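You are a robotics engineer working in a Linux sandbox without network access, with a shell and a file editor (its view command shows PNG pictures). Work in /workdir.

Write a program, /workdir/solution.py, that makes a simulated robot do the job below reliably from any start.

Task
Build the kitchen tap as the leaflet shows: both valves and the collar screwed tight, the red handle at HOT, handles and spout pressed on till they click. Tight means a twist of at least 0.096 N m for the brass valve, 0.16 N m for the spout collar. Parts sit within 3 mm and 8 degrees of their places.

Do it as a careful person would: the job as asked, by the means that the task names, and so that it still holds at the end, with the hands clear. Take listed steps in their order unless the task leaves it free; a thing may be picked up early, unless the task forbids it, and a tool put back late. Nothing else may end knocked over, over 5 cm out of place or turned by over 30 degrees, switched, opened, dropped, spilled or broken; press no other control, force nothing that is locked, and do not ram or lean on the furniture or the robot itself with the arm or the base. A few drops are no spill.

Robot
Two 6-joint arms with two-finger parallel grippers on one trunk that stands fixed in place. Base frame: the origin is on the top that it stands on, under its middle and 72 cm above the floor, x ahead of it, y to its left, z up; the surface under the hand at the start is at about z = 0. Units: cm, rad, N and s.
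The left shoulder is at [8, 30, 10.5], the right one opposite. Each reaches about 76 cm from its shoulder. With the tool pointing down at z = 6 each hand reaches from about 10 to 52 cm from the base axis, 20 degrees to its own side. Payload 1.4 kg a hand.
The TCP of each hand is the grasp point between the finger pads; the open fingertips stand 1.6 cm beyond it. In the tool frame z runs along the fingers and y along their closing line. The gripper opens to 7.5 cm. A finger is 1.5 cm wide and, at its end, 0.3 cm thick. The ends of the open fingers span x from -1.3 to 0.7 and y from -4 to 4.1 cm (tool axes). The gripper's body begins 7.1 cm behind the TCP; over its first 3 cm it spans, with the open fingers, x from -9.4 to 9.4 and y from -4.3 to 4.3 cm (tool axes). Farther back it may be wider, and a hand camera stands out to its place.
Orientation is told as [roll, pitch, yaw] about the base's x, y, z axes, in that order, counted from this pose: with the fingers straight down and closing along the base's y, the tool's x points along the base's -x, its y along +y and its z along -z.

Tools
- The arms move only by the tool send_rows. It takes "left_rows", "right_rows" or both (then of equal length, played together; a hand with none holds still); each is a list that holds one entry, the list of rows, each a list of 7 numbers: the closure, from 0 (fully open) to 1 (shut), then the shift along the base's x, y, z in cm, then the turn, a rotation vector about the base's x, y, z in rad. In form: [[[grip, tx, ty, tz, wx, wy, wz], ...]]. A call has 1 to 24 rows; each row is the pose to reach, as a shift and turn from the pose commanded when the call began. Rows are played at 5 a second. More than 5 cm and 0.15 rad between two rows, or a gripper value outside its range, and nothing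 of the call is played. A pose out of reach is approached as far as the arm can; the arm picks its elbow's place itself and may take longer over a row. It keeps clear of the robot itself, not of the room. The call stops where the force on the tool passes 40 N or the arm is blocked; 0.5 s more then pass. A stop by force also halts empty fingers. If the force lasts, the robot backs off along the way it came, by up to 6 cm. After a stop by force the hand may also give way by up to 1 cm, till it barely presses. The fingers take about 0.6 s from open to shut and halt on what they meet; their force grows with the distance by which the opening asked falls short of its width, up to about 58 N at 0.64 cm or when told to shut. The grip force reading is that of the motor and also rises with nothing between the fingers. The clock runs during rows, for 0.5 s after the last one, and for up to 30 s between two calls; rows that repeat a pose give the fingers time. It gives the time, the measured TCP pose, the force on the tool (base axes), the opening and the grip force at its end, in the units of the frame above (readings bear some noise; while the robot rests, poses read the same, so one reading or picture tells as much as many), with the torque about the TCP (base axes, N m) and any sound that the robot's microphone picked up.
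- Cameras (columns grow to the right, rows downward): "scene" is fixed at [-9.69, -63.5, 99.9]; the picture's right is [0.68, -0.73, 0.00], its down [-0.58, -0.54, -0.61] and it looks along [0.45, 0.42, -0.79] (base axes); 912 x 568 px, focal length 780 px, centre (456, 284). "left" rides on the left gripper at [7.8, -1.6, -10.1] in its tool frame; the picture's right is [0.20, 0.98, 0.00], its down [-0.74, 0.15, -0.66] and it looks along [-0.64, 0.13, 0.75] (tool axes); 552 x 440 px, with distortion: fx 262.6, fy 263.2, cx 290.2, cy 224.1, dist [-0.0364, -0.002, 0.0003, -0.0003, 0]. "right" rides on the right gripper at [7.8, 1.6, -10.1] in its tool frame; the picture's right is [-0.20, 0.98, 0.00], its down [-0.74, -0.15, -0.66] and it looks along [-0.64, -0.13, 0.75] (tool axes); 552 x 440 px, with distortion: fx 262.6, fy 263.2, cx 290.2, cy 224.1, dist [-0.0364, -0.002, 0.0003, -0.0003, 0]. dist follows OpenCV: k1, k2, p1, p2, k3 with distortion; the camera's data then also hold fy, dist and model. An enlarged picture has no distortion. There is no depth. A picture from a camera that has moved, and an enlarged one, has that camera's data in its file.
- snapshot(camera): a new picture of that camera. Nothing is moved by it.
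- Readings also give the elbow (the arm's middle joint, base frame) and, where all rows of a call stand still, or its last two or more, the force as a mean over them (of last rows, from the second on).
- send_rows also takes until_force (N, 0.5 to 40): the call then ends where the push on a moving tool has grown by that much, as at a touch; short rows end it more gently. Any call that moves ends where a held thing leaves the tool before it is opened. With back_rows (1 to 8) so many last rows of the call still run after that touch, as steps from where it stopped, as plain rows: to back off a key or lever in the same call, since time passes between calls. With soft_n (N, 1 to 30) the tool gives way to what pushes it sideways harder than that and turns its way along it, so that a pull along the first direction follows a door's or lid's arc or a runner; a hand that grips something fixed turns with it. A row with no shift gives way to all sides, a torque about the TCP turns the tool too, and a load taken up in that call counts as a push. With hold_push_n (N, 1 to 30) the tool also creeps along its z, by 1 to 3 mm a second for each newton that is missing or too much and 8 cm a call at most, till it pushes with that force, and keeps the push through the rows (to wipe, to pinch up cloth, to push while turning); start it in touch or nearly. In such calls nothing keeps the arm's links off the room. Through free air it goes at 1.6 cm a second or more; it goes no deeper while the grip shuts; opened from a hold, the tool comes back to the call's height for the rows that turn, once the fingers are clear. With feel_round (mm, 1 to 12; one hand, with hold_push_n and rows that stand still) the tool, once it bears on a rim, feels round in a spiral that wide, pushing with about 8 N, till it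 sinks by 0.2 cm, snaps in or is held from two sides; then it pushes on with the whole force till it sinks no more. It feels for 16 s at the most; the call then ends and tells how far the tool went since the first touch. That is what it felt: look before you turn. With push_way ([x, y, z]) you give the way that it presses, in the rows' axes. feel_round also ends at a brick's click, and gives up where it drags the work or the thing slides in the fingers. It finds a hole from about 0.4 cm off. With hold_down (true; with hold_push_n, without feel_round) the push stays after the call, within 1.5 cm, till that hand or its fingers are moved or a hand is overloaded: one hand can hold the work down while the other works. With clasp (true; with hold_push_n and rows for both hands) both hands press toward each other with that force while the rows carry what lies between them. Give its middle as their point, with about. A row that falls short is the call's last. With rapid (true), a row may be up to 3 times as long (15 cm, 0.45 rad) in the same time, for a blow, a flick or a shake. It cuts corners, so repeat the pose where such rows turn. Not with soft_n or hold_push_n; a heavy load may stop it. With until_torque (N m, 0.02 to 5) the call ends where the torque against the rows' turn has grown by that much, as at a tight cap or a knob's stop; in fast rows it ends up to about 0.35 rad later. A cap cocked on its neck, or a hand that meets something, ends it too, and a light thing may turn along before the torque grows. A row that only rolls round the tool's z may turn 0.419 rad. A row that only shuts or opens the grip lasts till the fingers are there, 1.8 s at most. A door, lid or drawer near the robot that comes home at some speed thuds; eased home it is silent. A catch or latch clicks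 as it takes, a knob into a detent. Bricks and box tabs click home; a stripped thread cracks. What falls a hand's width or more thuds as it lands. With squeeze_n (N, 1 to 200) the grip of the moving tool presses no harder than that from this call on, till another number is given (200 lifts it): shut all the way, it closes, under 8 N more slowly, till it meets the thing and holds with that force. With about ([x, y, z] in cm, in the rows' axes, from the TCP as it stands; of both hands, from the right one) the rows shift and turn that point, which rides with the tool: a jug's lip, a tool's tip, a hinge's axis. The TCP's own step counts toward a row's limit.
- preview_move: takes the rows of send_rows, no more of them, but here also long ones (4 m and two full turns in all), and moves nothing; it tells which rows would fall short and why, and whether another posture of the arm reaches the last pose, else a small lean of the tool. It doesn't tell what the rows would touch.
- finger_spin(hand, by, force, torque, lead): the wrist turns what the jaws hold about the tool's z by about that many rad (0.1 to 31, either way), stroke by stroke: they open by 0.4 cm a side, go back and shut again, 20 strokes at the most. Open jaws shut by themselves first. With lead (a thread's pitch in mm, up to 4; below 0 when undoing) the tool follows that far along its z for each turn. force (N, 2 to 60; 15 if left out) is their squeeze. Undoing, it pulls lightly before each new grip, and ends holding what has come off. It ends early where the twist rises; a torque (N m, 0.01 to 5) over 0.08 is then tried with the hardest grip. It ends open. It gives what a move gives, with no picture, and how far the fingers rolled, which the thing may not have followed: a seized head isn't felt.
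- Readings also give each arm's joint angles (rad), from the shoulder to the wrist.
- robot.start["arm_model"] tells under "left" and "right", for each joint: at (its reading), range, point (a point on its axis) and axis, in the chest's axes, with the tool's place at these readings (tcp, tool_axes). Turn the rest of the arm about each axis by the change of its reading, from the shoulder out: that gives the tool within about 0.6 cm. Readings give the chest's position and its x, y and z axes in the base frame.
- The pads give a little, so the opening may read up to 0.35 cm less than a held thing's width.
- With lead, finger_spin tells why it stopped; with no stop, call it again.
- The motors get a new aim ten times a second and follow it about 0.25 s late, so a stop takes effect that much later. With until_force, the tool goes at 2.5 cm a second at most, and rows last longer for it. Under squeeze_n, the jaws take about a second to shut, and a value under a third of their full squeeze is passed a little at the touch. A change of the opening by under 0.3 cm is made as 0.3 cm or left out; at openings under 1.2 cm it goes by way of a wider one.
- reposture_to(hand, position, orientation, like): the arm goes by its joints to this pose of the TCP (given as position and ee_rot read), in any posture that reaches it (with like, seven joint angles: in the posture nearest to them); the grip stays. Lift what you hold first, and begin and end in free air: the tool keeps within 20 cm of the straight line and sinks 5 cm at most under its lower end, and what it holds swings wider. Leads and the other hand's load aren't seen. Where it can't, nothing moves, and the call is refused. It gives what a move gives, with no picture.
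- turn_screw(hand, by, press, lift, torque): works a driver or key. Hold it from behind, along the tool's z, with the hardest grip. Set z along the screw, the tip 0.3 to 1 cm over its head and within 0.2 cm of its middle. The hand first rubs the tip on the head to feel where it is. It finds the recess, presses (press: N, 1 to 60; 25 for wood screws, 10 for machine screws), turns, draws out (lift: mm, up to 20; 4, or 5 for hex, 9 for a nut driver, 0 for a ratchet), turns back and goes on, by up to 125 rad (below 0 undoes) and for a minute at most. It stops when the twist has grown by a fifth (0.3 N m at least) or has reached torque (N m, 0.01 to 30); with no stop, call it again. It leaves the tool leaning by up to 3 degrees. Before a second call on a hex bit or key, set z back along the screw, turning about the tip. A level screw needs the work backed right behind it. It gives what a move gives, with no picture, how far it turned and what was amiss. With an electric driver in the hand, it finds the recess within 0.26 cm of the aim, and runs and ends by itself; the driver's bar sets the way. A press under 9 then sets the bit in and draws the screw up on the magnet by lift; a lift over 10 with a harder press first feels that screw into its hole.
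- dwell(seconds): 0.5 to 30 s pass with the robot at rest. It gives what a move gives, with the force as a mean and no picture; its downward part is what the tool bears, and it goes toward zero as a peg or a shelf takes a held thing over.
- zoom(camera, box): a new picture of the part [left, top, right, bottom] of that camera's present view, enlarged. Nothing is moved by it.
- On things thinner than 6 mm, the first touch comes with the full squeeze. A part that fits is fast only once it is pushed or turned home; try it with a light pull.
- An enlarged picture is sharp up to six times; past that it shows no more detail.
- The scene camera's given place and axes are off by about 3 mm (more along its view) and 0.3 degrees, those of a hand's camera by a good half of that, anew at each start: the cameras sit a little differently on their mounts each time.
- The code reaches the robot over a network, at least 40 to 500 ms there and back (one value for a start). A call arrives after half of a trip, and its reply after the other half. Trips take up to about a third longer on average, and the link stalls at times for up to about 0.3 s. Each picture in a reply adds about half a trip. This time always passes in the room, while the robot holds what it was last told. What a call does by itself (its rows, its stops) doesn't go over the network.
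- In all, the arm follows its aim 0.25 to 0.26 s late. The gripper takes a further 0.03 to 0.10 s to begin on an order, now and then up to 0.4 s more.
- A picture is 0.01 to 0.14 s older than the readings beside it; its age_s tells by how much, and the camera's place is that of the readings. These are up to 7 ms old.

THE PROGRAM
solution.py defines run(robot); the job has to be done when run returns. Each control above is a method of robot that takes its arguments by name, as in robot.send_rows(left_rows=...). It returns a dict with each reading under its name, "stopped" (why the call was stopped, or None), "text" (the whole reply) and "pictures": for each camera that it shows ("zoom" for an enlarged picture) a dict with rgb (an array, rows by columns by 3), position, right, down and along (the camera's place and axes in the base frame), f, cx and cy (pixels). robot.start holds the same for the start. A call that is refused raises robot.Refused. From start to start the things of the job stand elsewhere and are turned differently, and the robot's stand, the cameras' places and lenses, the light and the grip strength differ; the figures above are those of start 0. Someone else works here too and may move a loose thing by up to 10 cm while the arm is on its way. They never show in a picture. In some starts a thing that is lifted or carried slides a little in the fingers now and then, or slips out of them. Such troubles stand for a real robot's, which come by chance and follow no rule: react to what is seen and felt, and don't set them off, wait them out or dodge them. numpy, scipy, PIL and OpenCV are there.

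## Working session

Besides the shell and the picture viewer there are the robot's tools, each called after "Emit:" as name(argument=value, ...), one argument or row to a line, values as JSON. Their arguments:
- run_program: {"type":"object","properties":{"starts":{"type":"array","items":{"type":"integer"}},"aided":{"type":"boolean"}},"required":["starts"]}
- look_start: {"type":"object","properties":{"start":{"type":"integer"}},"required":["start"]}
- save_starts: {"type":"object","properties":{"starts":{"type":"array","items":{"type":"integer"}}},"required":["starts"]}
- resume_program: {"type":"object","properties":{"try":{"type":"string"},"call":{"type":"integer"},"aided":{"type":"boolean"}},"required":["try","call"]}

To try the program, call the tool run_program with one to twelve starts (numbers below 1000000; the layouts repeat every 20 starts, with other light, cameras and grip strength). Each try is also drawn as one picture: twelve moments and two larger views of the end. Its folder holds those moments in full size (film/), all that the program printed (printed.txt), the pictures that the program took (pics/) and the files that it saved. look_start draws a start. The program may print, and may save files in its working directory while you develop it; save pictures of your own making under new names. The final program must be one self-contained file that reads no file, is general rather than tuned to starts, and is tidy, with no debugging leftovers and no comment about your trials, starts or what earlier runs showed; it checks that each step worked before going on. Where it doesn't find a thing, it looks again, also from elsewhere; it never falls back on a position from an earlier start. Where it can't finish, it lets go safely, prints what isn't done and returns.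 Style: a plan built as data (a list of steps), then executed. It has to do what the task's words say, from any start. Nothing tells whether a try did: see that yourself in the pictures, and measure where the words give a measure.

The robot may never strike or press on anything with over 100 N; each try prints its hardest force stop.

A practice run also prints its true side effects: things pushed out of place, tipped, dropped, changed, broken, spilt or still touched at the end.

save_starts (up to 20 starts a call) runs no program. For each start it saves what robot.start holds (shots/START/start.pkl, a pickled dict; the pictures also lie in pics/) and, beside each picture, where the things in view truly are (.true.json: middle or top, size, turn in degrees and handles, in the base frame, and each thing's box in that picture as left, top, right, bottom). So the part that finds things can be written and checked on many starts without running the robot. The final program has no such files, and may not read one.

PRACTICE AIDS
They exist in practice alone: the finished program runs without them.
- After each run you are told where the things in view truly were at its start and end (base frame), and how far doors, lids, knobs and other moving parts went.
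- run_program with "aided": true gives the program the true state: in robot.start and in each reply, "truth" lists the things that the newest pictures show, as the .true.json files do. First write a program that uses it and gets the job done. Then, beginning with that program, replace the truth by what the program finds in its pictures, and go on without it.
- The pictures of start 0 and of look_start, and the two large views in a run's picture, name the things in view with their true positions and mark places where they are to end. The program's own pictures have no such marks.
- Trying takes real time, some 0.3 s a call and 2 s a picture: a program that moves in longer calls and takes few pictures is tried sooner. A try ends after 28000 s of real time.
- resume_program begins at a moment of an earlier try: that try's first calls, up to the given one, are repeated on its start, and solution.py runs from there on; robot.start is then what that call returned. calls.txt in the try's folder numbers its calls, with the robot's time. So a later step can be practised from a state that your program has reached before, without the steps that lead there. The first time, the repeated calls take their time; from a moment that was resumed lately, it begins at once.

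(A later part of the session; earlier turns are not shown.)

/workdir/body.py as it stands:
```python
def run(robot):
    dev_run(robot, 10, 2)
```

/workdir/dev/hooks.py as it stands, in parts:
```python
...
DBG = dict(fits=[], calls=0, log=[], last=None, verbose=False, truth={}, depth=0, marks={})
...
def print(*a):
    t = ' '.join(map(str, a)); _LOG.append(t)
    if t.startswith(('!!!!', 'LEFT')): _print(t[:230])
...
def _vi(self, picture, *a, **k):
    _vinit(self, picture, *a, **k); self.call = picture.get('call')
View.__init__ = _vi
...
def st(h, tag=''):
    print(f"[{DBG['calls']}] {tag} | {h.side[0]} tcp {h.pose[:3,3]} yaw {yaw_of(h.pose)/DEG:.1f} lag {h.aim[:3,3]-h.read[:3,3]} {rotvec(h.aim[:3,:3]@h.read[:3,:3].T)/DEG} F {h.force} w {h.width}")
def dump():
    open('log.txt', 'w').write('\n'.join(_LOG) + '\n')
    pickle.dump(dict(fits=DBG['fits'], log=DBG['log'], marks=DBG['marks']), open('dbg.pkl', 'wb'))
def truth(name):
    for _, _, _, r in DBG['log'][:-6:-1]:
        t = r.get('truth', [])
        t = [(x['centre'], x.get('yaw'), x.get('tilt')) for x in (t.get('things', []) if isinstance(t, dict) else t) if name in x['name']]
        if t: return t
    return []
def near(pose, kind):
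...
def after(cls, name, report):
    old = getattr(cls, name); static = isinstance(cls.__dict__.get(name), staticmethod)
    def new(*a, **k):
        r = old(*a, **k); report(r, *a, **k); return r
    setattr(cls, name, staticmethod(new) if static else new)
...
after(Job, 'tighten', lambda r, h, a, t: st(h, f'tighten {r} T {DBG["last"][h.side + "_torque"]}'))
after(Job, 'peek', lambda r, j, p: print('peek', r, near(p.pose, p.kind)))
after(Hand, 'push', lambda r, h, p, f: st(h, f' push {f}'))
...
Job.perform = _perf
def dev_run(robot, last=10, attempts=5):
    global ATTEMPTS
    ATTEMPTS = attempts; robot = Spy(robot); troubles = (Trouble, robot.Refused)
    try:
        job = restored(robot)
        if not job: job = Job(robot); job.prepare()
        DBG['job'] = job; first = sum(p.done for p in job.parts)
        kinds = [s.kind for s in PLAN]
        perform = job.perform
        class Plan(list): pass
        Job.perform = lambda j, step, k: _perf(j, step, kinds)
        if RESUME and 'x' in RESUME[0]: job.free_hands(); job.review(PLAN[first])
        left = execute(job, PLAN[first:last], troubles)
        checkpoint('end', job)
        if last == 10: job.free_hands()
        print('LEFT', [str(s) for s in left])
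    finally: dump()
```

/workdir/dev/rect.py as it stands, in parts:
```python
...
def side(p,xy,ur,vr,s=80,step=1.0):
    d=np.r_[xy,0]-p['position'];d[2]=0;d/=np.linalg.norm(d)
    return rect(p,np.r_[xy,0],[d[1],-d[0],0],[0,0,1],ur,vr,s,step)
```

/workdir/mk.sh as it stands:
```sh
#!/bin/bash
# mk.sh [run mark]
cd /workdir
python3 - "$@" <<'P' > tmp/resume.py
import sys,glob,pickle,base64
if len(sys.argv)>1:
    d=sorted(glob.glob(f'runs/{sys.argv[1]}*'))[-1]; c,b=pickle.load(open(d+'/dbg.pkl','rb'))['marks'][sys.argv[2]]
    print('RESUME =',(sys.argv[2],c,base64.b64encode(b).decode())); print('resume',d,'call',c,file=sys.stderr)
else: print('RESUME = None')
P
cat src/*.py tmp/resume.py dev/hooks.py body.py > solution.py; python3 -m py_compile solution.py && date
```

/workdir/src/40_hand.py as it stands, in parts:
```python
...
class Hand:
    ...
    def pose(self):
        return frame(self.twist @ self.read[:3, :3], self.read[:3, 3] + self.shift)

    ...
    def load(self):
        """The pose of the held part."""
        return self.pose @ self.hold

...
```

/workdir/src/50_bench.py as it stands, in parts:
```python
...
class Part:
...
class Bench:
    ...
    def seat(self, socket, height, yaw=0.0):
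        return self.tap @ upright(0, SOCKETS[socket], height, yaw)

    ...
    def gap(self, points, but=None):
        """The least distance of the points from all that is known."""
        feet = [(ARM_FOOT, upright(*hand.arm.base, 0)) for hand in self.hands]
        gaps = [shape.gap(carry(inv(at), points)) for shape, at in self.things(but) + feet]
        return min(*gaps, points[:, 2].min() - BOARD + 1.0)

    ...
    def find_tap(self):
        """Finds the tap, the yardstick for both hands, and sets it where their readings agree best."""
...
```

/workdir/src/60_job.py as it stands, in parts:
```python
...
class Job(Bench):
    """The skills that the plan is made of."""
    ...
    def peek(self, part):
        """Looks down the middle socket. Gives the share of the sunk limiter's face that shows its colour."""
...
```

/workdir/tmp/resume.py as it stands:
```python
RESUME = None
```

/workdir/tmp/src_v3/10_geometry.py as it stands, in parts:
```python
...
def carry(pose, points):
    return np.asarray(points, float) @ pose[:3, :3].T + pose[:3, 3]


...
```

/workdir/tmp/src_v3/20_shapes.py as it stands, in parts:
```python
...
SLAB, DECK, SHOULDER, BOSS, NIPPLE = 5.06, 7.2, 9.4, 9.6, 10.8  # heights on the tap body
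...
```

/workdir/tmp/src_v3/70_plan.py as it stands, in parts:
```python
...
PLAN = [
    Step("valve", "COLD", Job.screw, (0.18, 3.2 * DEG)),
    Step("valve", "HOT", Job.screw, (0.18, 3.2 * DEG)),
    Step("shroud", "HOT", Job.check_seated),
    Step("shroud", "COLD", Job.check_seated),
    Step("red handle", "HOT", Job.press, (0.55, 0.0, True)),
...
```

```bash
cd /workdir && python3 - <<'P'
def sub(path, old, new, count=1):
    s=open(path).read(); assert s.count(old)>=1, (path, old[:60]); open(path,'w').write(s.replace(old,new,count))
D='dev/hooks.py'
sub(D,"self.call = picture.get('call')","self.call = picture.get('call'); DBG['view'] = self")
sub(D,"after(Job, 'peek', lambda r, j, p: print('peek', r, near(p.pose, p.kind)))","""_peek = Job.peek
def _pk(j, p):
    r = _peek(j, p); v = DBG['view']; t = truth('limiter'); filled = bool(t) and t[0][0][2] > 7 and t[0][0][2] < 8.3
    DBG.setdefault('peeks', []).append(dict(call=v.call, f=v.focal, c=v.centre, camera=v.camera, tool=v.tool, width=v.width, tap=j.tap, filled=filled, share=r))
    print('peek', r, near(p.pose, p.kind)); return 1.0 * filled if t else r
Job.peek = _pk
after(Hand, 'circle', lambda r, h, a: st(h, f' circle {a:.2f} foot {h.load[:3,3]}'))
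after(Bench, 'route', lambda r, j, h, g, p: print(f'   route {h.side[0]} {h.pose[:3,3].round()} -> {g[:3,3].round()} top {max(q[2,3] for q in r):.0f} gap {min(j.gap(carry(q, p), h.part) for q in r[3:-1]):.1f}') if max(q[2,3] for q in r) > 27 else None)""")
sub(D,"marks=DBG['marks'])","marks=DBG['marks'], peeks=DBG.get('peeks'))")
sub(D,"        kinds = [s.kind for s in PLAN]\n","        kinds = [s.kind for s in PLAN]\n        if empty_peek: job.find_tap(); job.peek(Part('limiter', job.seat('middle', DECK), 'middle'))\n")
sub(D,"attempts=5):","attempts=5, empty_peek=False):")
open('body.py','w').write("def run(robot):\n    dev_run(robot, 10, 3, True)\n")
P
./mk.sh; python3 -m pyflakes src/*.py 2>/dev/null | grep -v "undefined name" | head; cat src/*.py > tmp/all.py; python3 -m pyflakes tmp/all.py | head
```

```text
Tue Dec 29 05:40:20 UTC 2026
python3.13: No module named pyflakes
```

Emit:
run_program(
  starts=[20,21,22,23,24,25,26,27,28,29,30,31],
  aided=true,
)

```text
start 20: the program ran to its end; ended at 2363 s after 1067 calls; force stops 0; side effects: none; picture: runs/024_start20/film.png
truly, at the start (base frame, cm): valve shroud middle [24.0, -26.8, 2.1], turned -90.0 degrees; valve shroud middle [27.5, -33.2, 2.1], turned -90.0 degrees; flow limiter middle [25.0, -13.0, 1.8], turned -90.0 degrees; spout bush middle [25.0, -5.5, 2.6], turned -90.0 degrees; brass valve middle [35.5, 13.0, 3.9], turned -90.0 degrees; red tap handle middle [42.5, 19.7, 2.7], turned -90.0 degrees; brass valve middle [42.8, 13.0, 3.9], turned -90.0 degrees; blue tap handle middle [38.3, 25.7, 2.7], turned -90.0 degrees; spout collar middle [25.0, 2.0, 2.3], turned -90.0 degrees; swan neck spout middle [33.2, -27.0, 3.4], turned -125.0 degrees; tap leaflet middle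 [60.2, -45.4, 13.3], turned -90.0 degrees; tap body middle [36.5, -4.0, 6.0], turned -90.0 degrees; tap kit board middle [32.5, -4.0, 1.4], turned -90.0 degrees; vice jaw middle [41.4, 64.0, 9.3], slid to -0.2 (shut -0.2, open 5.5); worktop end piece middle [72.0, 45.0, 19.4], turned 0.0 degrees; orange t-shirt middle [7.7, -59.7, 4.4], its own corners (two of the hem, then the upper outer ends) [[-1.7, -60.5, 0.3], [8.7, -57.9, 0.2], [-0.4, -72.6, 1.2], [0.8, -53.8, 0.1]], the middle of its top edge [18.7, -62.9, 0.5], 12% lying open
truly, at the end (base frame, cm): valve shroud middle [36.6, 4.5, 10.5], turned -94.0 degrees; valve shroud middle [36.6, -12.6, 10.5], turned -50.0 degrees; brass valve middle [36.6, -12.6, 10.1], turned -90.0 degrees; red tap handle middle [36.6, 4.4, 13.0], turned -114.0 degrees; brass valve middle [36.6, 4.4, 10.1], turned -91.0 degrees; blue tap handle middle [36.6, -12.6, 13.0], turned -136.0 degrees; spout collar middle [36.6, -4.1, 10.5], turned -138.0 degrees; swan neck spout middle [30.2, -4.7, 19.4], turned -84.0 degrees; orange t-shirt middle [7.7, -59.7, 4.4], its own corners (two of the hem, then the upper outer ends) [[-1.7, -60.5, 0.3], [8.7, -57.9, 0.2], [-0.4, -72.6, 1.2], [0.8, -53.8, 0.1]], the middle of its top edge [18.7, -62.9, 0.5], 12% lying open; vice jaw middle [41.4, 64.0, 9.3], slid to -0.2 (shut -0.2, open 5.5); tap leaflet middle [60.2, -45.4, 13.3], turned -90.0 degrees; tap body middle [36.6, -4.1, 6.0], turned -90.0 degrees; tap kit board middle [32.6, -4.0, 1.4], turned -90.0 degrees
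truly, parts that move: vice jaw slides from -2 (shut) to 55 (open) mm: -2 at the start, -2 to -2 on the way, -2 at the end
!!!! trouble Trouble('the left arm was stopped: stopped in row 13 (left hand): the arm was blocked; the commanded pose is now the measured one') ['perform:1515', 'swivel_and_press:1461', 'push:822', 'play:786']
LEFT []

start 21: the program ran to its end; ended at 2374 s after 1113 calls; force stops 0; side effects: none; picture: runs/024_start21/film.png
truly, at the start (base frame, cm): valve shroud middle [24.0, -26.8, 2.1], turned -90.0 degrees; valve shroud middle [27.5, -33.2, 2.1], turned -90.0 degrees; flow limiter middle [25.0, -13.0, 1.8], turned -90.0 degrees; spout bush middle [25.0, -5.5, 2.6], turned -90.0 degrees; brass valve middle [35.5, 13.0, 3.9], turned -90.0 degrees; red tap handle middle [42.5, 19.7, 2.7], turned -90.0 degrees; brass valve middle [42.8, 13.0, 3.9], turned -90.0 degrees; blue tap handle middle [38.3, 25.7, 2.7], turned -90.0 degrees; spout collar middle [25.0, 2.0, 2.3], turned -90.0 degrees; swan neck spout middle [33.2, -27.0, 3.4], turned -125.0 degrees; tap leaflet middle [59.2, -45.4, 13.3], turned -86.0 degrees; tap body middle [36.5, -4.0, 6.0], turned -90.0 degrees; tap kit board middle [32.5, -4.0, 1.4], turned -90.0 degrees; vice jaw middle [41.4, 64.0, 9.3], slid to -0.2 (shut -0.2, open 5.5); worktop end piece middle [72.0, 45.0, 19.4], turned 0.0 degrees; orange t-shirt middle [7.7, -59.7, 4.4], its own corners (two of the hem, then the upper outer ends) [[-1.7, -60.5, 0.3], [8.7, -57.9, 0.2], [-0.4, -72.6, 1.2], [0.8, -53.8, 0.1]], the middle of its top edge [18.7, -62.9, 0.5], 12% lying open
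truly, at the end (base frame, cm): valve shroud middle [37.8, -0.7, 10.5], turned -92.0 degrees; valve shroud middle [38.7, -17.6, 10.5], turned -47.0 degrees; brass valve middle [38.7, -17.7, 10.1], turned -87.0 degrees; red tap handle middle [37.8, -0.7, 13.0], turned -110.0 degrees; brass valve middle [37.8, -0.7, 10.1], turned -88.0 degrees; blue tap handle middle [38.7, -17.7, 13.0], turned -133.0 degrees; spout collar middle [38.2, -9.2, 10.5], turned -71.0 degrees; swan neck spout middle [31.8, -9.1, 19.4], turned -91.0 degrees; orange t-shirt middle [7.7, -59.7, 4.4], its own corners (two of the hem, then the upper outer ends) [[-1.7, -60.5, 0.3], [8.7, -57.9, 0.2], [-0.4, -72.6, 1.2], [0.8, -53.8, 0.1]], the middle of its top edge [18.7, -62.9, 0.5], 12% lying open; vice jaw middle [41.4, 64.0, 9.3], slid to -0.2 (shut -0.2, open 5.5); tap leaflet middle [59.3, -45.4, 13.3], turned -86.0 degrees; tap body middle [38.2, -9.2, 6.0], turned -87.0 degrees; tap kit board middle [34.2, -9.4, 1.4], turned -87.0 degrees
truly, parts that move: vice jaw slides from -2 (shut) to 55 (open) mm: -2 at the start, -2 to -2 on the way, -2 at the end; vice handle turns from 0 (shut) to 4900 (open) degrees: 0 at the start, 0 to 0 on the way, 0 at the end
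!!!! trouble Trouble('the left arm was stopped: stopped in row 15 (left hand): the arm was blocked; the commanded pose is now the measured one') ['perform:1515', 'swivel_and_press:1461', 'push:822', 'play:786']
!!!! trouble Trouble('the right camera does not find the tap') ['perform:1515', 'swivel_and_press:1434', 'watch:1053', 'get_bearings:1045']
LEFT ['spout at middle']

start 22: the program ran to its end; ended at 2770 s after 1342 calls; force stops 0; side effects: none; picture: runs/024_start22/film.png
truly, at the start (base frame, cm): valve shroud middle [24.0, -26.8, 2.1], turned -90.0 degrees; valve shroud middle [27.5, -33.2, 2.1], turned -90.0 degrees; flow limiter middle [25.0, -13.0, 1.8], turned -90.0 degrees; spout bush middle [25.0, -5.5, 2.6], turned -90.0 degrees; brass valve middle [35.5, 13.0, 3.9], turned -90.0 degrees; red tap handle middle [42.5, 19.7, 2.7], turned -90.0 degrees; brass valve middle [42.8, 13.0, 3.9], turned -90.0 degrees; blue tap handle middle [38.3, 25.7, 2.7], turned -90.0 degrees; spout collar middle [25.0, 2.0, 2.3], turned -90.0 degrees; swan neck spout middle [33.2, -27.0, 3.4], turned -125.0 degrees; tap leaflet middle [60.0, -44.3, 13.3], turned -88.0 degrees; tap body middle [36.5, -4.0, 6.0], turned -90.0 degrees; tap kit board middle [32.5, -4.0, 1.4], turned -90.0 degrees; vice jaw middle [41.4, 64.0, 9.3], slid to -0.2 (shut -0.2, open 5.5); worktop end piece middle [72.0, 45.0, 19.4], turned 0.0 degrees; vice handle middle [29.3, 64.0, 5.7], turned to 0.0 degrees (shut 0.0, open 4900.0)
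truly, at the end (base frame, cm): valve shroud middle [36.5, 4.5, 10.5], turned -70.0 degrees; valve shroud middle [36.6, -12.6, 10.5], turned -53.0 degrees; brass valve middle [36.5, -12.6, 10.1], turned -91.0 degrees; red tap handle middle [36.6, 4.4, 13.0], turned -116.0 degrees; brass valve middle [36.6, 4.4, 10.1], turned -91.0 degrees; blue tap handle middle [36.5, -12.6, 13.0], turned -135.0 degrees; spout collar middle [36.6, -4.1, 10.5], turned -138.0 degrees; swan neck spout middle [29.9, -4.7, 19.3], turned -84.0 degrees; vice handle middle [29.3, 64.0, 5.7], turned to 0.0 degrees (shut 0.0, open 4900.0); vice jaw middle [41.4, 64.0, 9.3], slid to -0.2 (shut -0.2, open 5.5); orange t-shirt middle [7.7, -59.7, 4.4], its own corners (two of the hem, then the upper outer ends) [[-1.7, -60.5, 0.3], [8.7, -57.9, 0.2], [-0.4, -72.6, 1.2], [0.8, -53.8, 0.1]], the middle of its top edge [18.7, -62.9, 0.5], 12% lying open; tap leaflet middle [60.0, -44.3, 13.3], turned -88.0 degrees; tap body middle [36.6, -4.1, 6.0], turned -90.0 degrees; tap kit board middle [32.5, -4.0, 1.4], turned -90.0 degrees
truly, parts that move: vice jaw slides from -2 (shut) to 55 (open) mm: -2 at the start, -2 to -2 on the way, -2 at the end; vice handle turns from 0 (shut) to 4900 (open) degrees: 0 at the start, 0 to 0 on the way, 0 at the end
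!!!! trouble Trouble('the shroud does not line up with its socket') ['perform:1514', 'put:1322', 'line_up:1280']
!!!! trouble Trouble('the shroud is not where it was') ['perform:1514', 'put:1317', 'take:1258', 'locate:1158']
!!!! trouble Trouble('the left arm was stopped: stopped in row 3 (left hand): the arm was blocked; the commanded pose is now the measured one') ['perform:1515', 'swivel_and_press:1461', 'push:822', 'play:786']
!!!! trouble Trouble('the left arm was stopped: stopped in row 14 (left hand): the arm was blocked; the commanded pose is now the measured one') ['perform:1515', 'swivel_and_press:1461', 'push:822', 'play:786']
!!!! trouble Trouble('the left arm was stopped: stopped in row 5 (left hand): the arm was blocked; the commanded pose is now the measured one') ['perform:1515', 'swivel_and_press:1461', 'push:822', 'play:786']
LEFT ['spout at middle']

start 23: the program ran to its end; ended at 2496 s after 1228 calls; force stops 0; side effects: none; picture: runs/024_start23/film.png
truly, at the start (base frame, cm): valve shroud middle [24.0, -26.8, 2.1], turned -90.0 degrees; valve shroud middle [27.5, -33.2, 2.1], turned -90.0 degrees; flow limiter middle [25.0, -13.0, 1.8], turned -90.0 degrees; spout bush middle [25.0, -5.5, 2.6], turned -90.0 degrees; brass valve middle [35.5, 13.0, 3.9], turned -90.0 degrees; red tap handle middle [42.5, 19.7, 2.7], turned -90.0 degrees; brass valve middle [42.8, 13.0, 3.9], turned -90.0 degrees; blue tap handle middle [38.3, 25.7, 2.7], turned -90.0 degrees; spout collar middle [25.0, 2.0, 2.3], turned -90.0 degrees; swan neck spout middle [33.2, -27.0, 3.4], turned -125.0 degrees; tap leaflet middle [59.9, -43.7, 13.3], turned -93.0 degrees; tap body middle [36.5, -4.0, 6.0], turned -90.0 degrees; tap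 kit board middle [32.5, -4.0, 1.4], turned -90.0 degrees; vice jaw middle [41.4, 64.0, 9.3], slid to -0.2 (shut -0.2, open 5.5); worktop end piece middle [72.0, 45.0, 19.4], turned 0.0 degrees; vice handle middle [29.3, 64.0, 5.7], turned to 0.0 degrees (shut 0.0, open 4900.0)
truly, at the end (base frame, cm): valve shroud middle [36.6, 4.3, 10.5], turned -6.0 degrees; valve shroud middle [36.6, -12.7, 10.5], turned -51.0 degrees; brass valve middle [36.6, -12.6, 10.1], turned -90.0 degrees; red tap handle middle [36.6, 4.4, 13.0], turned -114.0 degrees; brass valve middle [36.6, 4.4, 10.1], turned -91.0 degrees; blue tap handle middle [36.6, -12.6, 13.0], turned -135.0 degrees; spout collar middle [36.6, -4.1, 10.5], turned -78.0 degrees; swan neck spout middle [30.2, -4.9, 19.4], turned -83.0 degrees; vice handle middle [29.3, 64.0, 5.7], turned to 0.0 degrees (shut 0.0, open 4900.0); orange t-shirt middle [7.7, -59.7, 4.4], its own corners (two of the hem, then the upper outer ends) [[-1.7, -60.5, 0.3], [8.7, -57.9, 0.2], [-0.4, -72.6, 1.2], [0.8, -53.8, 0.1]], the middle of its top edge [18.7, -62.9, 0.5], 12% lying open; vice jaw middle [41.4, 64.0, 9.3], slid to -0.2 (shut -0.2, open 5.5); tap leaflet middle [59.9, -43.7, 13.3], turned -93.0 degrees; tap body middle [36.6, -4.1, 6.0], turned -90.0 degrees; tap kit board middle [32.6, -4.1, 1.4], turned -90.0 degrees
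truly, parts that move: vice jaw slides from -2 (shut) to 55 (open) mm: -2 at the start, -2 to -2 on the way, -2 at the end; vice handle turns from 0 (shut) to 4900 (open) degrees: 0 at the start, 0 to 0 on the way, 0 at the end
!!!! trouble Trouble('the right arm was stopped: stopped in row 5 (right hand): the held thing left the tool; the commanded pose is now the measured one') ['perform:1514', 'put:1317', 'take:1268', 'nudge:800', 'play:786']
!!!! trouble Trouble('the left arm was stopped: stopped in row 14 (left hand): the arm was blocked; the commanded pose is now the measured one') ['perform:1515', 'swivel_and_press:1461', 'push:822', 'play:786']
!!!! trouble Trouble('the left arm was stopped: stopped in row 14 (left hand): the arm was blocked; the commanded pose is now the measured one') ['perform:1515', 'swivel_and_press:1461', 'push:822', 'play:786']
LEFT []

start 24: the program ran to its end; ended at 2549 s after 1171 calls; force stops 1, the hardest at 40 N; side effects: none; picture: runs/024_start24/film.png
truly, at the start (base frame, cm): valve shroud middle [24.0, -26.8, 2.1], turned -90.0 degrees; valve shroud middle [27.5, -33.2, 2.1], turned -90.0 degrees; spout bush middle [25.0, -5.5, 2.6], turned -90.0 degrees; brass valve middle [35.5, 13.0, 3.9], turned -90.0 degrees; red tap handle middle [42.5, 19.7, 2.7], turned -90.0 degrees; brass valve middle [42.8, 13.0, 3.9], turned -90.0 degrees; blue tap handle middle [38.3, 25.7, 2.7], turned -90.0 degrees; spout collar middle [25.0, 2.0, 2.3], turned -90.0 degrees; swan neck spout middle [33.2, -27.0, 3.4], turned -125.0 degrees; tap leaflet middle [60.9, -45.1, 13.3], turned -88.0 degrees; tap body middle [36.5, -4.0, 6.0], turned -90.0 degrees; tap kit board middle [32.5, -4.0, 1.4], turned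 -90.0 degrees; vice jaw middle [41.4, 64.0, 9.3], slid to -0.2 (shut -0.2, open 5.5); worktop end piece middle [72.0, 45.0, 19.4], turned 0.0 degrees; vice handle middle [29.3, 64.0, 5.7], turned to 0.0 degrees (shut 0.0, open 4900.0)
truly, at the end (base frame, cm): valve shroud middle [36.8, 0.8, 11.5], turned -2.0 degrees; valve shroud middle [39.1, -16.1, 11.0], turned -41.0 degrees; brass valve middle [39.2, -16.0, 10.6], turned -82.0 degrees; red tap handle middle [36.7, 0.7, 14.0], turned -105.0 degrees; brass valve middle [36.9, 0.8, 11.1], turned -83.0 degrees; blue tap handle middle [39.0, -16.1, 13.5], turned -127.0 degrees; swan neck spout middle [31.2, -9.6, 19.6], turned -75.0 degrees; vice handle middle [29.3, 64.0, 5.7], turned to 0.0 degrees (shut 0.0, open 4900.0); vice jaw middle [41.4, 64.0, 9.3], slid to -0.2 (shut -0.2, open 5.5); orange t-shirt middle [7.7, -59.7, 4.4], its own corners (two of the hem, then the upper outer ends) [[-1.7, -60.5, 0.3], [8.7, -57.9, 0.2], [-0.4, -72.6, 1.2], [0.8, -53.8, 0.1]], the middle of its top edge [18.7, -62.9, 0.5], 12% lying open; tap kit board middle [34.2, -8.8, 1.4], turned -87.0 degrees; tap body middle [38.4, -7.4, 6.8], turned -82.0 degrees; tap leaflet middle [60.9, -45.1, 13.3], turned -88.0 degrees
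truly, parts that move: vice jaw slides from -2 (shut) to 55 (open) mm: -2 at the start, -2 to -2 on the way, -2 at the end; vice handle turns from 0 (shut) to 4900 (open) degrees: 0 at the start, 0 to 0 on the way, 0 at the end
!!!! trouble Trouble('the left arm was stopped: stopped in row 13 (left hand): the arm was blocked; the commanded pose is now the measured one') ['perform:1515', 'swivel_and_press:1461', 'push:822', 'play:786']
!!!! trouble Trouble('the right camera does not find the tap') ['perform:1515', 'swivel_and_press:1434', 'watch:1053', 'get_bearings:1045']
!!!! trouble Trouble('the right arm was stopped: stopped in row 11 (right hand): the force on the tool passed its limit at 40 N (the readings are from after the stop); the commanded pose is now the measured one') ['perform:1507', 
LEFT ['spout at middle']

start 25: the program ran to its end; ended at 2531 s after 1303 calls; force stops 0; side effects: none; picture: runs/024_start25/film.png
truly, at the start (base frame, cm): valve shroud middle [24.0, -26.8, 2.1], turned -90.0 degrees; flow limiter middle [25.0, -13.0, 1.8], turned -90.0 degrees; spout bush middle [25.0, -5.5, 2.6], turned -90.0 degrees; brass valve middle [35.5, 13.0, 3.9], turned -90.0 degrees; red tap handle middle [42.5, 19.7, 2.7], turned -90.0 degrees; brass valve middle [42.8, 13.0, 3.9], turned -90.0 degrees; blue tap handle middle [38.3, 25.7, 2.7], turned -90.0 degrees; spout collar middle [25.0, 2.0, 2.3], turned -90.0 degrees; swan neck spout middle [33.2, -27.0, 3.4], turned -125.0 degrees; tap leaflet middle [58.6, -43.6, 13.3], turned -93.0 degrees; tap body middle [36.5, -4.0, 6.0], turned -90.0 degrees; tap kit board middle [32.5, -4.0, 1.4], turned -90.0 degrees; vice jaw middle [41.4, 64.0, 9.3], slid to -0.2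 (shut -0.2, open 5.5); worktop end piece middle [72.0, 45.0, 19.4], turned 0.0 degrees; vice handle middle [29.3, 64.0, 5.7], turned to 0.0 degrees (shut 0.0, open 4900.0); orange t-shirt middle [7.7, -59.7, 4.4], its own corners (two of the hem, then the upper outer ends) [[-1.7, -60.5, 0.3], [8.7, -57.9, 0.2], [-0.4, -72.6, 1.2], [0.8, -53.8, 0.1]], the middle of its top edge [18.7, -62.9, 0.5], 12% lying open
truly, at the end (base frame, cm): valve shroud middle [36.6, 4.4, 10.5], turned -4.0 degrees; valve shroud middle [36.5, -12.6, 10.5], turned -52.0 degrees; brass valve middle [36.5, -12.6, 10.1], turned -91.0 degrees; red tap handle middle [36.5, 4.4, 13.0], turned -115.0 degrees; brass valve middle [36.5, 4.4, 10.1], turned -91.0 degrees; blue tap handle middle [36.5, -12.6, 13.0], turned -132.0 degrees; spout collar middle [36.5, -4.1, 10.5], turned -84.0 degrees; swan neck spout middle [29.8, -4.6, 19.3], turned -85.0 degrees; vice handle middle [29.3, 64.0, 5.7], turned to 0.0 degrees (shut 0.0, open 4900.0); orange t-shirt middle [7.7, -59.7, 4.4], its own corners (two of the hem, then the upper outer ends) [[-1.7, -60.5, 0.3], [8.7, -57.9, 0.2], [-0.4, -72.6, 1.2], [0.8, -53.8, 0.1]], the middle of its top edge [18.7, -62.9, 0.5], 12% lying open; vice jaw middle [41.4, 64.0, 9.3], slid to -0.2 (shut -0.2, open 5.5); tap leaflet middle [58.6, -43.6, 13.3], turned -93.0 degrees; tap body middle [36.5, -4.1, 6.0], turned -90.0 degrees; tap kit board middle [32.5, -4.0, 1.4], turned -90.0 degrees
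truly, parts that move: vice jaw slides from -2 (shut) to 55 (open) mm: -2 at the start, -2 to -2 on the way, -2 at the end; vice handle turns from 0 (shut) to 4900 (open) degrees: 0 at the start, 0 to 0 on the way, 0 at the end
!!!! trouble Trouble('the left arm was stopped: stopped in row 7 (left hand): the held thing left the tool; the commanded pose is now the measured one') ['perform:1514', 'put:1317', 'take:1268', 'nudge:800', 'play:786']
!!!! trouble Trouble('the limiter is not where it was') ['perform:1514', 'put:1317', 'take:1258', 'locate:1158']
!!!! trouble Trouble('the left arm was stopped: stopped in row 3 (left hand): the arm was blocked; the commanded pose is now the measured one') ['perform:1515', 'swivel_and_press:1461', 'push:822', 'play:786']
!!!! trouble Trouble('the left arm was stopped: stopped in row 14 (left hand): the arm was blocked; the commanded pose is now the measured one') ['perform:1515', 'swivel_and_press:1461', 'push:822', 'play:786']
!!!! trouble Trouble('the left arm was stopped: stopped in row 2 (left hand): the arm was blocked; the commanded pose is now the measured one') ['perform:1515', 'swivel_and_press:1461', 'push:822', 'play:786']
LEFT ['spout at middle']

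start 26: the program ran to its end; ended at 2368 s after 1082 calls; force stops 0; side effects: none; picture: runs/024_start26/film.png
truly, at the start (base frame, cm): valve shroud middle [24.0, -26.8, 2.1], turned -90.0 degrees; valve shroud middle [27.5, -33.2, 2.1], turned -90.0 degrees; spout bush middle [25.0, -5.5, 2.6], turned -90.0 degrees; brass valve middle [35.5, 13.0, 3.9], turned -90.0 degrees; red tap handle middle [42.5, 19.7, 2.7], turned -90.0 degrees; brass valve middle [42.8, 13.0, 3.9], turned -90.0 degrees; blue tap handle middle [38.3, 25.7, 2.7], turned -90.0 degrees; spout collar middle [25.0, 2.0, 2.3], turned -90.0 degrees; swan neck spout middle [33.2, -27.0, 3.4], turned -125.0 degrees; tap leaflet middle [58.2, -44.9, 13.3], turned -91.0 degrees; tap body middle [36.5, -4.0, 6.0], turned -90.0 degrees; tap kit board middle [32.5, -4.0, 1.4], turned -90.0 degrees; vice jaw middle [41.4, 64.0, 9.3], slid to -0.2 (shut -0.2, open 5.5); worktop end piece middle [72.0, 45.0, 19.4], turned 0.0 degrees; vice handle middle [29.3, 64.0, 5.7], turned to 0.0 degrees (shut 0.0, open 4900.0); orange t-shirt middle [7.7, -59.7, 4.4], its own corners (two of the hem, then the upper outer ends) [[-1.7, -60.5, 0.3], [8.7, -57.9, 0.2], [-0.4, -72.6, 1.2], [0.8, -53.8, 0.1]], the middle of its top edge [18.7, -62.9, 0.5], 12% lying open
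truly, at the end (base frame, cm): valve shroud middle [36.6, 4.4, 10.5], turned -7.0 degrees; valve shroud middle [36.7, -12.7, 10.5], turned -51.0 degrees; brass valve middle [36.6, -12.6, 10.1], turned -91.0 degrees; red tap handle middle [36.6, 4.4, 13.0], turned -115.0 degrees; brass valve middle [36.6, 4.4, 10.1], turned -90.0 degrees; blue tap handle middle [36.6, -12.6, 13.0], turned -136.0 degrees; spout collar middle [36.6, -4.1, 10.5], turned -138.0 degrees; swan neck spout middle [29.9, -5.1, 19.3], turned -82.0 degrees; vice handle middle [29.3, 64.0, 5.7], turned to 0.0 degrees (shut 0.0, open 4900.0); vice jaw middle [41.4, 64.0, 9.3], slid to -0.2 (shut -0.2, open 5.5); orange t-shirt middle [7.7, -59.7, 4.4], its own corners (two of the hem, then the upper outer ends) [[-1.7, -60.5, 0.3], [8.7, -57.9, 0.2], [-0.4, -72.6, 1.2], [0.8, -53.8, 0.1]], the middle of its top edge [18.7, -62.9, 0.5], 12% lying open; tap leaflet middle [58.2, -44.9, 13.3], turned -91.0 degrees; tap body middle [36.6, -4.1, 6.0], turned -90.0 degrees; tap kit board middle [32.6, -4.1, 1.4], turned -90.0 degrees
truly, parts that move: vice jaw slides from -2 (shut) to 55 (open) mm: -2 at the start, -2 to -2 on the way, -2 at the end; vice handle turns from 0 (shut) to 4900 (open) degrees: 0 at the start, 0 to 0 on the way, 0 at the end
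!!!! trouble Trouble('the left arm was stopped: stopped in row 14 (left hand): the arm was blocked; the commanded pose is now the measured one') ['perform:1515', 'swivel_and_press:1461', 'push:822', 'play:786']
!!!! trouble Trouble('the left arm was stopped: stopped in row 14 (left hand): the arm was blocked; the commanded pose is now the measured one') ['perform:1515', 'swivel_and_press:1461', 'push:822', 'play:786']
!!!! trouble Trouble('the left arm was stopped: stopped in row 14 (left hand): the arm was blocked; the commanded pose is now the measured one') ['perform:1515', 'swivel_and_press:1461', 'push:822', 'play:786']
LEFT ['spout at middle']

start 27: the program ran to its end; ended at 4097 s after 1686 calls; force stops 0; side effects: none; picture: runs/024_start27/film.png
truly, at the start (base frame, cm): valve shroud middle [24.0, -26.8, 2.1], turned -90.0 degrees; valve shroud middle [27.5, -33.2, 2.1], turned -90.0 degrees; flow limiter middle [25.0, -13.0, 1.8], turned -90.0 degrees; spout bush middle [25.0, -5.5, 2.6], turned -90.0 degrees; brass valve middle [35.5, 13.0, 3.9], turned -90.0 degrees; red tap handle middle [42.5, 19.7, 2.7], turned -90.0 degrees; brass valve middle [42.8, 13.0, 3.9], turned -90.0 degrees; blue tap handle middle [38.3, 25.7, 2.7], turned -90.0 degrees; spout collar middle [25.0, 2.0, 2.3], turned -90.0 degrees; swan neck spout middle [33.2, -27.0, 3.4], turned -125.0 degrees; tap leaflet middle [61.0, -44.0, 13.3], turned -90.0 degrees; tap body middle [36.5, -4.0, 6.0], turned -90.0 degrees; tap kit board middle [32.5, -4.0, 1.4], turned -90.0 degrees; vice jaw middle [41.4, 64.0, 9.3], slid to -0.2 (shut -0.2, open 5.5); worktop end piece middle [72.0, 45.0, 19.4], turned 0.0 degrees; vice handle middle [29.3, 64.0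, 5.7], turned to 0.0 degrees (shut 0.0, open 4900.0)
truly, at the end (base frame, cm): valve shroud middle [36.4, 4.5, 10.5], turned 5.0 degrees; valve shroud middle [36.4, -12.4, 10.5], turned -23.0 degrees; brass valve middle [36.5, -12.5, 10.1], turned -90.0 degrees; red tap handle middle [36.5, 4.5, 13.0], turned -117.0 degrees; brass valve middle [36.5, 4.5, 10.1], turned -90.0 degrees; blue tap handle middle [36.5, -12.5, 13.0], turned -137.0 degrees; spout collar middle [36.5, -4.0, 10.5], turned -114.0 degrees; swan neck spout middle [29.7, -4.7, 19.3], turned -83.0 degrees; vice handle middle [29.3, 64.0, 5.7], turned to 0.0 degrees (shut 0.0, open 4900.0); vice jaw middle [41.4, 64.0, 9.3], slid to -0.2 (shut -0.2, open 5.5); orange t-shirt middle [7.7, -59.7, 4.4], its own corners (two of the hem, then the upper outer ends) [[-1.7, -60.5, 0.3], [8.7, -57.9, 0.2], [-0.4, -72.6, 1.2], [0.8, -53.8, 0.1]], the middle of its top edge [18.7, -62.9, 0.5], 12% lying open; tap leaflet middle [61.0, -44.0, 13.3], turned -90.0 degrees; tap body middle [36.5, -4.0, 6.0], turned -90.0 degrees; tap kit board middle [32.5, -4.0, 1.4], turned -90.0 degrees
truly, parts that move: vice jaw slides from -2 (shut) to 55 (open) mm: -2 at the start, -2 to -2 on the way, -2 at the end; vice handle turns from 0 (shut) to 4900 (open) degrees: 0 at the start, 0 to 0 on the way, 0 at the end
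!!!! trouble Trouble('the right arm was stopped: stopped in row 4 (right hand): the held thing left the tool; the commanded pose is now the measured one') ['perform:1514', 'put:1319', 'travel:990', 'glide:791', 'play:786']
!!!! trouble Trouble('the right arm was stopped: stopped in row 7 (right hand): the held thing left the tool; the commanded pose is now the measured one') ['perform:1514', 'put:1317', 'take:1268', 'nudge:800', 'play:786']
!!!! trouble Trouble('no spout is found') ['perform:1510']
!!!! trouble Trouble('no spout is found') ['perform:1510']
!!!! trouble Trouble('the left arm was stopped: stopped in row 14 (left hand): the arm was blocked; the commanded pose is now the measured one') ['perform:1515', 'swivel_and_press:1461', 'push:822', 'play:786']
LEFT ['spout at middle']

start 28: the program ran to its end; ended at 2184 s after 1064 calls; force stops 0; side effects: none; picture: runs/024_start28/film.png
truly, at the start (base frame, cm): valve shroud middle [24.0, -26.8, 2.1], turned -90.0 degrees; valve shroud middle [27.5, -33.2, 2.1], turned -90.0 degrees; flow limiter middle [25.0, -13.0, 1.8], turned -90.0 degrees; spout bush middle [25.0, -5.5, 2.6], turned -90.0 degrees; brass valve middle [35.5, 13.0, 3.9], turned -90.0 degrees; red tap handle middle [42.5, 19.7, 2.7], turned -90.0 degrees; brass valve middle [42.8, 13.0, 3.9], turned -90.0 degrees; blue tap handle middle [38.3, 25.7, 2.7], turned -90.0 degrees; spout collar middle [25.0, 2.0, 2.3], turned -90.0 degrees; swan neck spout middle [33.2, -27.0, 3.4], turned -125.0 degrees; tap leaflet middle [59.9, -45.8, 13.3], turned -86.0 degrees; tap body middle [36.5, -4.0, 6.0], turned -90.0 degrees; tap kit board middle [32.5, -4.0, 1.4], turned -90.0 degrees; vice jaw middle [41.4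, 64.0, 9.3], slid to -0.2 (shut -0.2, open 5.5); worktop end piece middle [72.0, 45.0, 19.4], turned 0.0 degrees; vice handle middle [29.3, 64.0, 5.7], turned to 0.0 degrees (shut 0.0, open 4900.0)
truly, at the end (base frame, cm): valve shroud middle [36.8, 4.2, 10.6], turned -95.0 degrees; valve shroud middle [36.6, -12.6, 10.5], turned -51.0 degrees; flow limiter middle [25.0, -13.0, 1.8], turned -90.0 degrees; spout bush middle [25.0, -5.5, 2.6], turned -90.0 degrees; brass valve middle [36.6, -12.6, 10.1], turned -90.0 degrees; red tap handle middle [43.0, 19.2, 2.7], turned -106.0 degrees; brass valve middle [36.6, 4.4, 10.1], turned -91.0 degrees; blue tap handle middle [38.4, 25.7, 2.7], turned -90.0 degrees; spout collar middle [25.0, 2.0, 2.3], turned -90.0 degrees; swan neck spout middle [33.3, -27.0, 3.4], turned -126.0 degrees; vice handle middle [29.3, 64.0, 5.7], turned to 0.0 degrees (shut 0.0, open 4900.0); orange t-shirt middle [7.7, -59.7, 4.4], its own corners (two of the hem, then the upper outer ends) [[-1.7, -60.5, 0.3], [8.7, -57.9, 0.2], [-0.4, -72.6, 1.2], [0.8, -53.8, 0.1]], the middle of its top edge [18.7, -62.9, 0.5], 12% lying open; vice jaw middle [41.4, 64.0, 9.3], slid to -0.2 (shut -0.2, open 5.5); tap leaflet middle [59.9, -45.8, 13.3], turned -86.0 degrees; tap body middle [36.6, -4.1, 6.0], turned -90.0 degrees; tap kit board middle [32.5, -4.0, 1.4], turned -90.0 degrees
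truly, parts that move: vice jaw slides from -2 (shut) to 55 (open) mm: -2 at the start, -2 to -2 on the way, -2 at the end; vice handle turns from 0 (shut) to 4900 (open) degrees: 0 at the start, 0 to 0 on the way, 0 at the end
!!!! trouble Trouble('the right arm was stopped: stopped in row 7 (right hand): the held thing left the tool; the commanded pose is now the measured one') ['perform:1514', 'put:1317', 'take:1268', 'nudge:800', 'play:786']
!!!! trouble Trouble('the red handle does not enter its socket') ['perform:1514', 'put:1328']
!!!! trouble Trouble('the red handle does not line up with its socket') ['perform:1514', 'put:1322', 'line_up:1280']
!!!! trouble Trouble('the red handle does not enter its socket') ['perform:1514', 'put:1328']
LEFT ['red handle at HOT', 'blue handle at COLD', 'limiter at middle', 'bush at middle', 'collar at middle', 'spout at middle']

start 29: the program ran to its end; ended at 1739 s after 855 calls; force stops 0; side effects: none; picture: runs/024_start29/film.png
truly, at the start (base frame, cm): valve shroud middle [24.0, -26.8, 2.1], turned -90.0 degrees; valve shroud middle [27.5, -33.2, 2.1], turned -90.0 degrees; flow limiter middle [25.0, -13.0, 1.8], turned -90.0 degrees; spout bush middle [25.0, -5.5, 2.6], turned -90.0 degrees; brass valve middle [35.5, 13.0, 3.9], turned -90.0 degrees; red tap handle middle [42.5, 19.7, 2.7], turned -90.0 degrees; brass valve middle [42.8, 13.0, 3.9], turned -90.0 degrees; blue tap handle middle [38.3, 25.7, 2.7], turned -90.0 degrees; spout collar middle [25.0, 2.0, 2.3], turned -90.0 degrees; swan neck spout middle [33.2, -27.0, 3.4], turned -125.0 degrees; tap leaflet middle [57.8, -45.2, 13.3], turned -88.0 degrees; tap body middle [36.5, -4.0, 6.0], turned -90.0 degrees;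 tap kit board middle [32.5, -4.0, 1.4], turned -90.0 degrees; vice jaw middle [41.4, 64.0, 9.3], slid to -0.2 (shut -0.2, open 5.5); worktop end piece middle [72.0, 45.0, 19.4], turned 0.0 degrees; orange t-shirt middle [7.7, -59.7, 4.4], its own corners (two of the hem, then the upper outer ends) [[-1.7, -60.5, 0.3], [8.7, -57.9, 0.2], [-0.4, -72.6, 1.2], [0.8, -53.8, 0.1]], the middle of its top edge [18.7, -62.9, 0.5], 12% lying open
truly, at the end (base frame, cm): valve shroud middle [36.5, 4.5, 10.5], turned -5.0 degrees; valve shroud middle [36.4, -12.5, 10.5], turned -55.0 degrees; spout bush middle [36.6, -4.0, 11.3], turned -98.0 degrees; brass valve middle [36.5, -12.4, 10.1], turned -90.0 degrees; red tap handle middle [36.5, 4.6, 13.0], turned -114.0 degrees; brass valve middle [36.5, 4.6, 10.1], turned -91.0 degrees; blue tap handle middle [36.5, -12.4, 13.0], turned -116.0 degrees; spout collar middle [25.0, 2.0, 2.3], turned -90.0 degrees; swan neck spout middle [33.2, -27.0, 3.4], turned -125.0 degrees; vice jaw middle [41.4, 64.0, 9.3], slid to -0.2 (shut -0.2, open 5.5); orange t-shirt middle [7.7, -59.7, 4.4], its own corners (two of the hem, then the upper outer ends) [[-1.7, -60.5, 0.3], [8.7, -57.9, 0.2], [-0.4, -72.6, 1.2], [0.8, -53.8, 0.1]], the middle of its top edge [18.7, -62.9, 0.5], 12% lying open; tap leaflet middle [57.8, -45.2, 13.3], turned -88.0 degrees; tap body middle [36.5, -3.9, 6.0], turned -90.0 degrees; tap kit board middle [32.5, -4.0, 1.4], turned -90.0 degrees
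truly, parts that move: vice jaw slides from -2 (shut) to 55 (open) mm: -2 at the start, -2 to -2 on the way, -2 at the end
!!!! trouble Trouble('the blue handle is not where it was') ['perform:1514', 'put:1317', 'take:1258', 'locate:1158']
!!!! trouble Trouble('the bush is not seen in its socket') ['perform:1515', 'press:1415', 'follow:1166']
!!!! trouble Trouble('the bush is not seen in its socket') ['perform:1515', 'press:1400', 'approach:1340', 'follow:1166']
!!!! trouble Trouble('the bush is not seen in its socket') ['perform:1515', 'press:1400', 'approach:1340', 'follow:1166']
LEFT ['bush at middle', 'collar at middle', 'spout at middle']

start 30: the program ran to its end; ended at 2858 s after 1301 calls; force stops 0; side effects: none; picture: runs/024_start30/film.png
truly, at the start (base frame, cm): valve shroud middle [24.0, -26.8, 2.1], turned -90.0 degrees; valve shroud middle [27.5, -33.2, 2.1], turned -90.0 degrees; flow limiter middle [25.0, -13.0, 1.8], turned -90.0 degrees; spout bush middle [25.0, -5.5, 2.6], turned -90.0 degrees; brass valve middle [35.5, 13.0, 3.9], turned -90.0 degrees; red tap handle middle [42.5, 19.7, 2.7], turned -90.0 degrees; brass valve middle [42.8, 13.0, 3.9], turned -90.0 degrees; blue tap handle middle [38.3, 25.7, 2.7], turned -90.0 degrees; spout collar middle [25.0, 2.0, 2.3], turned -90.0 degrees; swan neck spout middle [33.2, -27.0, 3.4], turned -125.0 degrees; tap leaflet middle [58.9, -44.2, 13.3], turned -90.0 degrees; tap body middle [36.5, -4.0, 6.0], turned -90.0 degrees; tap kit board middle [32.5, -4.0, 1.4], turned -90.0 degrees; vice jaw middle [41.4, 64.0, 9.3], slid to -0.2 (shut -0.2, open 5.5); worktop end piece middle [72.0, 45.0, 19.4], turned 0.0 degrees; orange t-shirt middle [7.7, -59.7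, 4.4], its own corners (two of the hem, then the upper outer ends) [[-1.7, -60.5, 0.3], [8.7, -57.9, 0.2], [-0.4, -72.6, 1.2], [0.8, -53.8, 0.1]], the middle of its top edge [18.7, -62.9, 0.5], 12% lying open
truly, at the end (base frame, cm): valve shroud middle [36.6, 4.5, 10.5], turned -11.0 degrees; valve shroud middle [36.7, -12.5, 10.5], turned -51.0 degrees; brass valve middle [36.6, -12.5, 10.1], turned -90.0 degrees; red tap handle middle [36.6, 4.5, 13.0], turned -115.0 degrees; brass valve middle [36.6, 4.5, 10.1], turned -91.0 degrees; blue tap handle middle [36.6, -12.5, 13.0], turned -135.0 degrees; spout collar middle [36.6, -4.0, 10.5], turned -126.0 degrees; swan neck spout middle [29.9, -4.1, 19.3], turned -89.0 degrees; vice handle middle [29.3, 64.0, 5.7], turned to 0.0 degrees (shut 0.0, open 4900.0); vice jaw middle [41.4, 64.0, 9.3], slid to -0.2 (shut -0.2, open 5.5); orange t-shirt middle [7.7, -59.7, 4.4], its own corners (two of the hem, then the upper outer ends) [[-1.7, -60.5, 0.3], [8.7, -57.9, 0.2], [-0.4, -72.6, 1.2], [0.8, -53.8, 0.1]], the middle of its top edge [18.7, -62.9, 0.5], 12% lying open; tap leaflet middle [58.9, -44.2, 13.3], turned -90.0 degrees; tap body middle [36.6, -4.0, 6.0], turned -90.0 degrees; tap kit board middle [32.6, -4.0, 1.4], turned -90.0 degrees
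truly, parts that move: vice jaw slides from -2 (shut) to 55 (open) mm: -2 at the start, -2 to -2 on the way, -2 at the end; vice handle turns from 0 (shut) to 4900 (open) degrees: 0 at the start, 0 to 0 on the way, 0 at the end
!!!! trouble Trouble('the right arm was stopped: stopped in row 7 (right hand): the arm was blocked (hand on something outside); the commanded pose is now the measured one') ['perform:1515', 'press:1410', 'push:822', 'play:786']
!!!! trouble Trouble('the right arm was stopped: stopped in row 3 (right hand): the held thing left the tool; the commanded pose is now the measured one') ['perform:1514', 'put:1319', 'travel:990', 'glide:791', 'play:786']
!!!! trouble Trouble('the left arm was stopped: stopped in row 14 (left hand): the arm was blocked; the commanded pose is now the measured one') ['perform:1515', 'swivel_and_press:1461', 'push:822', 'play:786']
!!!! trouble Trouble('the left arm was stopped: stopped in row 14 (left hand): the arm was blocked; the commanded pose is now the measured one') ['perform:1515', 'swivel_and_press:1461', 'push:822', 'play:786']
LEFT ['spout at middle']

start 31: the program ran to its end; ended at 1483 s after 555 calls; force stops 0; side effects: none; picture: runs/024_start31/film.png
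truly, at the start (base frame, cm): valve shroud middle [24.0, -26.8, 2.1], turned -90.0 degrees; valve shroud middle [27.5, -33.2, 2.1], turned -90.0 degrees; flow limiter middle [25.0, -13.0, 1.8], turned -90.0 degrees; spout bush middle [25.0, -5.5, 2.6], turned -90.0 degrees; brass valve middle [35.5, 13.0, 3.9], turned -90.0 degrees; red tap handle middle [42.5, 19.7, 2.7], turned -90.0 degrees; brass valve middle [42.8, 13.0, 3.9], turned -90.0 degrees; blue tap handle middle [38.3, 25.7, 2.7], turned -90.0 degrees; spout collar middle [25.0, 2.0, 2.3], turned -90.0 degrees; swan neck spout middle [33.2, -27.0, 3.4], turned -125.0 degrees; tap leaflet middle [60.3, -44.2, 13.3], turned -88.0 degrees; tap body middle [36.5, -4.0, 6.0], turned -90.0 degrees; tap kit board middle [32.5, -4.0, 1.4], turned -90.0 degrees; vice jaw middle [41.4, 64.0, 9.3], slid to -0.2 (shut -0.2, open 5.5); worktop end piece middle [72.0, 45.0, 19.4], turned 0.0 degrees; vice handle middle [29.3, 64.0, 5.7], turned to 0.0 degrees (shut 0.0, open 4900.0)
truly, at the end (base frame, cm): valve shroud middle [24.0, -26.8, 2.1], turned -90.0 degrees; valve shroud middle [27.5, -33.2, 2.1], turned -90.0 degrees; flow limiter middle [25.0, -13.0, 1.8], turned -90.0 degrees; brass valve middle [36.4, -12.5, 10.1], turned -91.0 degrees; red tap handle middle [42.5, 19.7, 2.7], turned -90.0 degrees; brass valve middle [41.5, 12.9, 4.1], turned -96.0 degrees; blue tap handle middle [38.3, 25.7, 2.7], turned -90.0 degrees; swan neck spout middle [33.2, -26.9, 3.4], turned -125.0 degrees; vice handle middle [29.3, 64.0, 5.7], turned to 0.0 degrees (shut 0.0, open 4900.0); vice jaw middle [41.4, 64.0, 9.3], slid to -0.2 (shut -0.2, open 5.5); orange t-shirt middle [7.7, -59.7, 4.4], its own corners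 (two of the hem, then the upper outer ends) [[-1.7, -60.5, 0.3], [8.7, -57.9, 0.2], [-0.4, -72.6, 1.2], [0.8, -53.8, 0.1]], the middle of its top edge [18.7, -62.9, 0.5], 12% lying open; tap leaflet middle [60.3, -44.2, 13.3], turned -88.0 degrees; tap body middle [36.5, -4.0, 6.0], turned -90.0 degrees; tap kit board middle [32.5, -4.0, 1.4], turned -90.0 degrees
truly, parts that move: vice jaw slides from -2 (shut) to 55 (open) mm: -2 at the start, -2 to -2 on the way, -2 at the end; vice handle turns from 0 (shut) to 4900 (open) degrees: 0 at the start, 0 to 0 on the way, 0 at the end
!!!! trouble Trouble('the left arm was stopped: stopped in row 2 (left hand): the held thing left the tool; the commanded pose is now the measured one') ['perform:1514', 'put:1317', 'take:1268', 'nudge:800', 'play:786']
!!!! trouble Trouble('no valve is found') ['perform:1510']
!!!! trouble Trouble('no valve is found') ['perform:1510']
LEFT ['valve at HOT', 'shroud at HOT', 'shroud at COLD', 'red handle at HOT', 'blue handle at COLD', 'limiter at middle', 'bush at middle', 'collar at middle', 'spout at middle']
```

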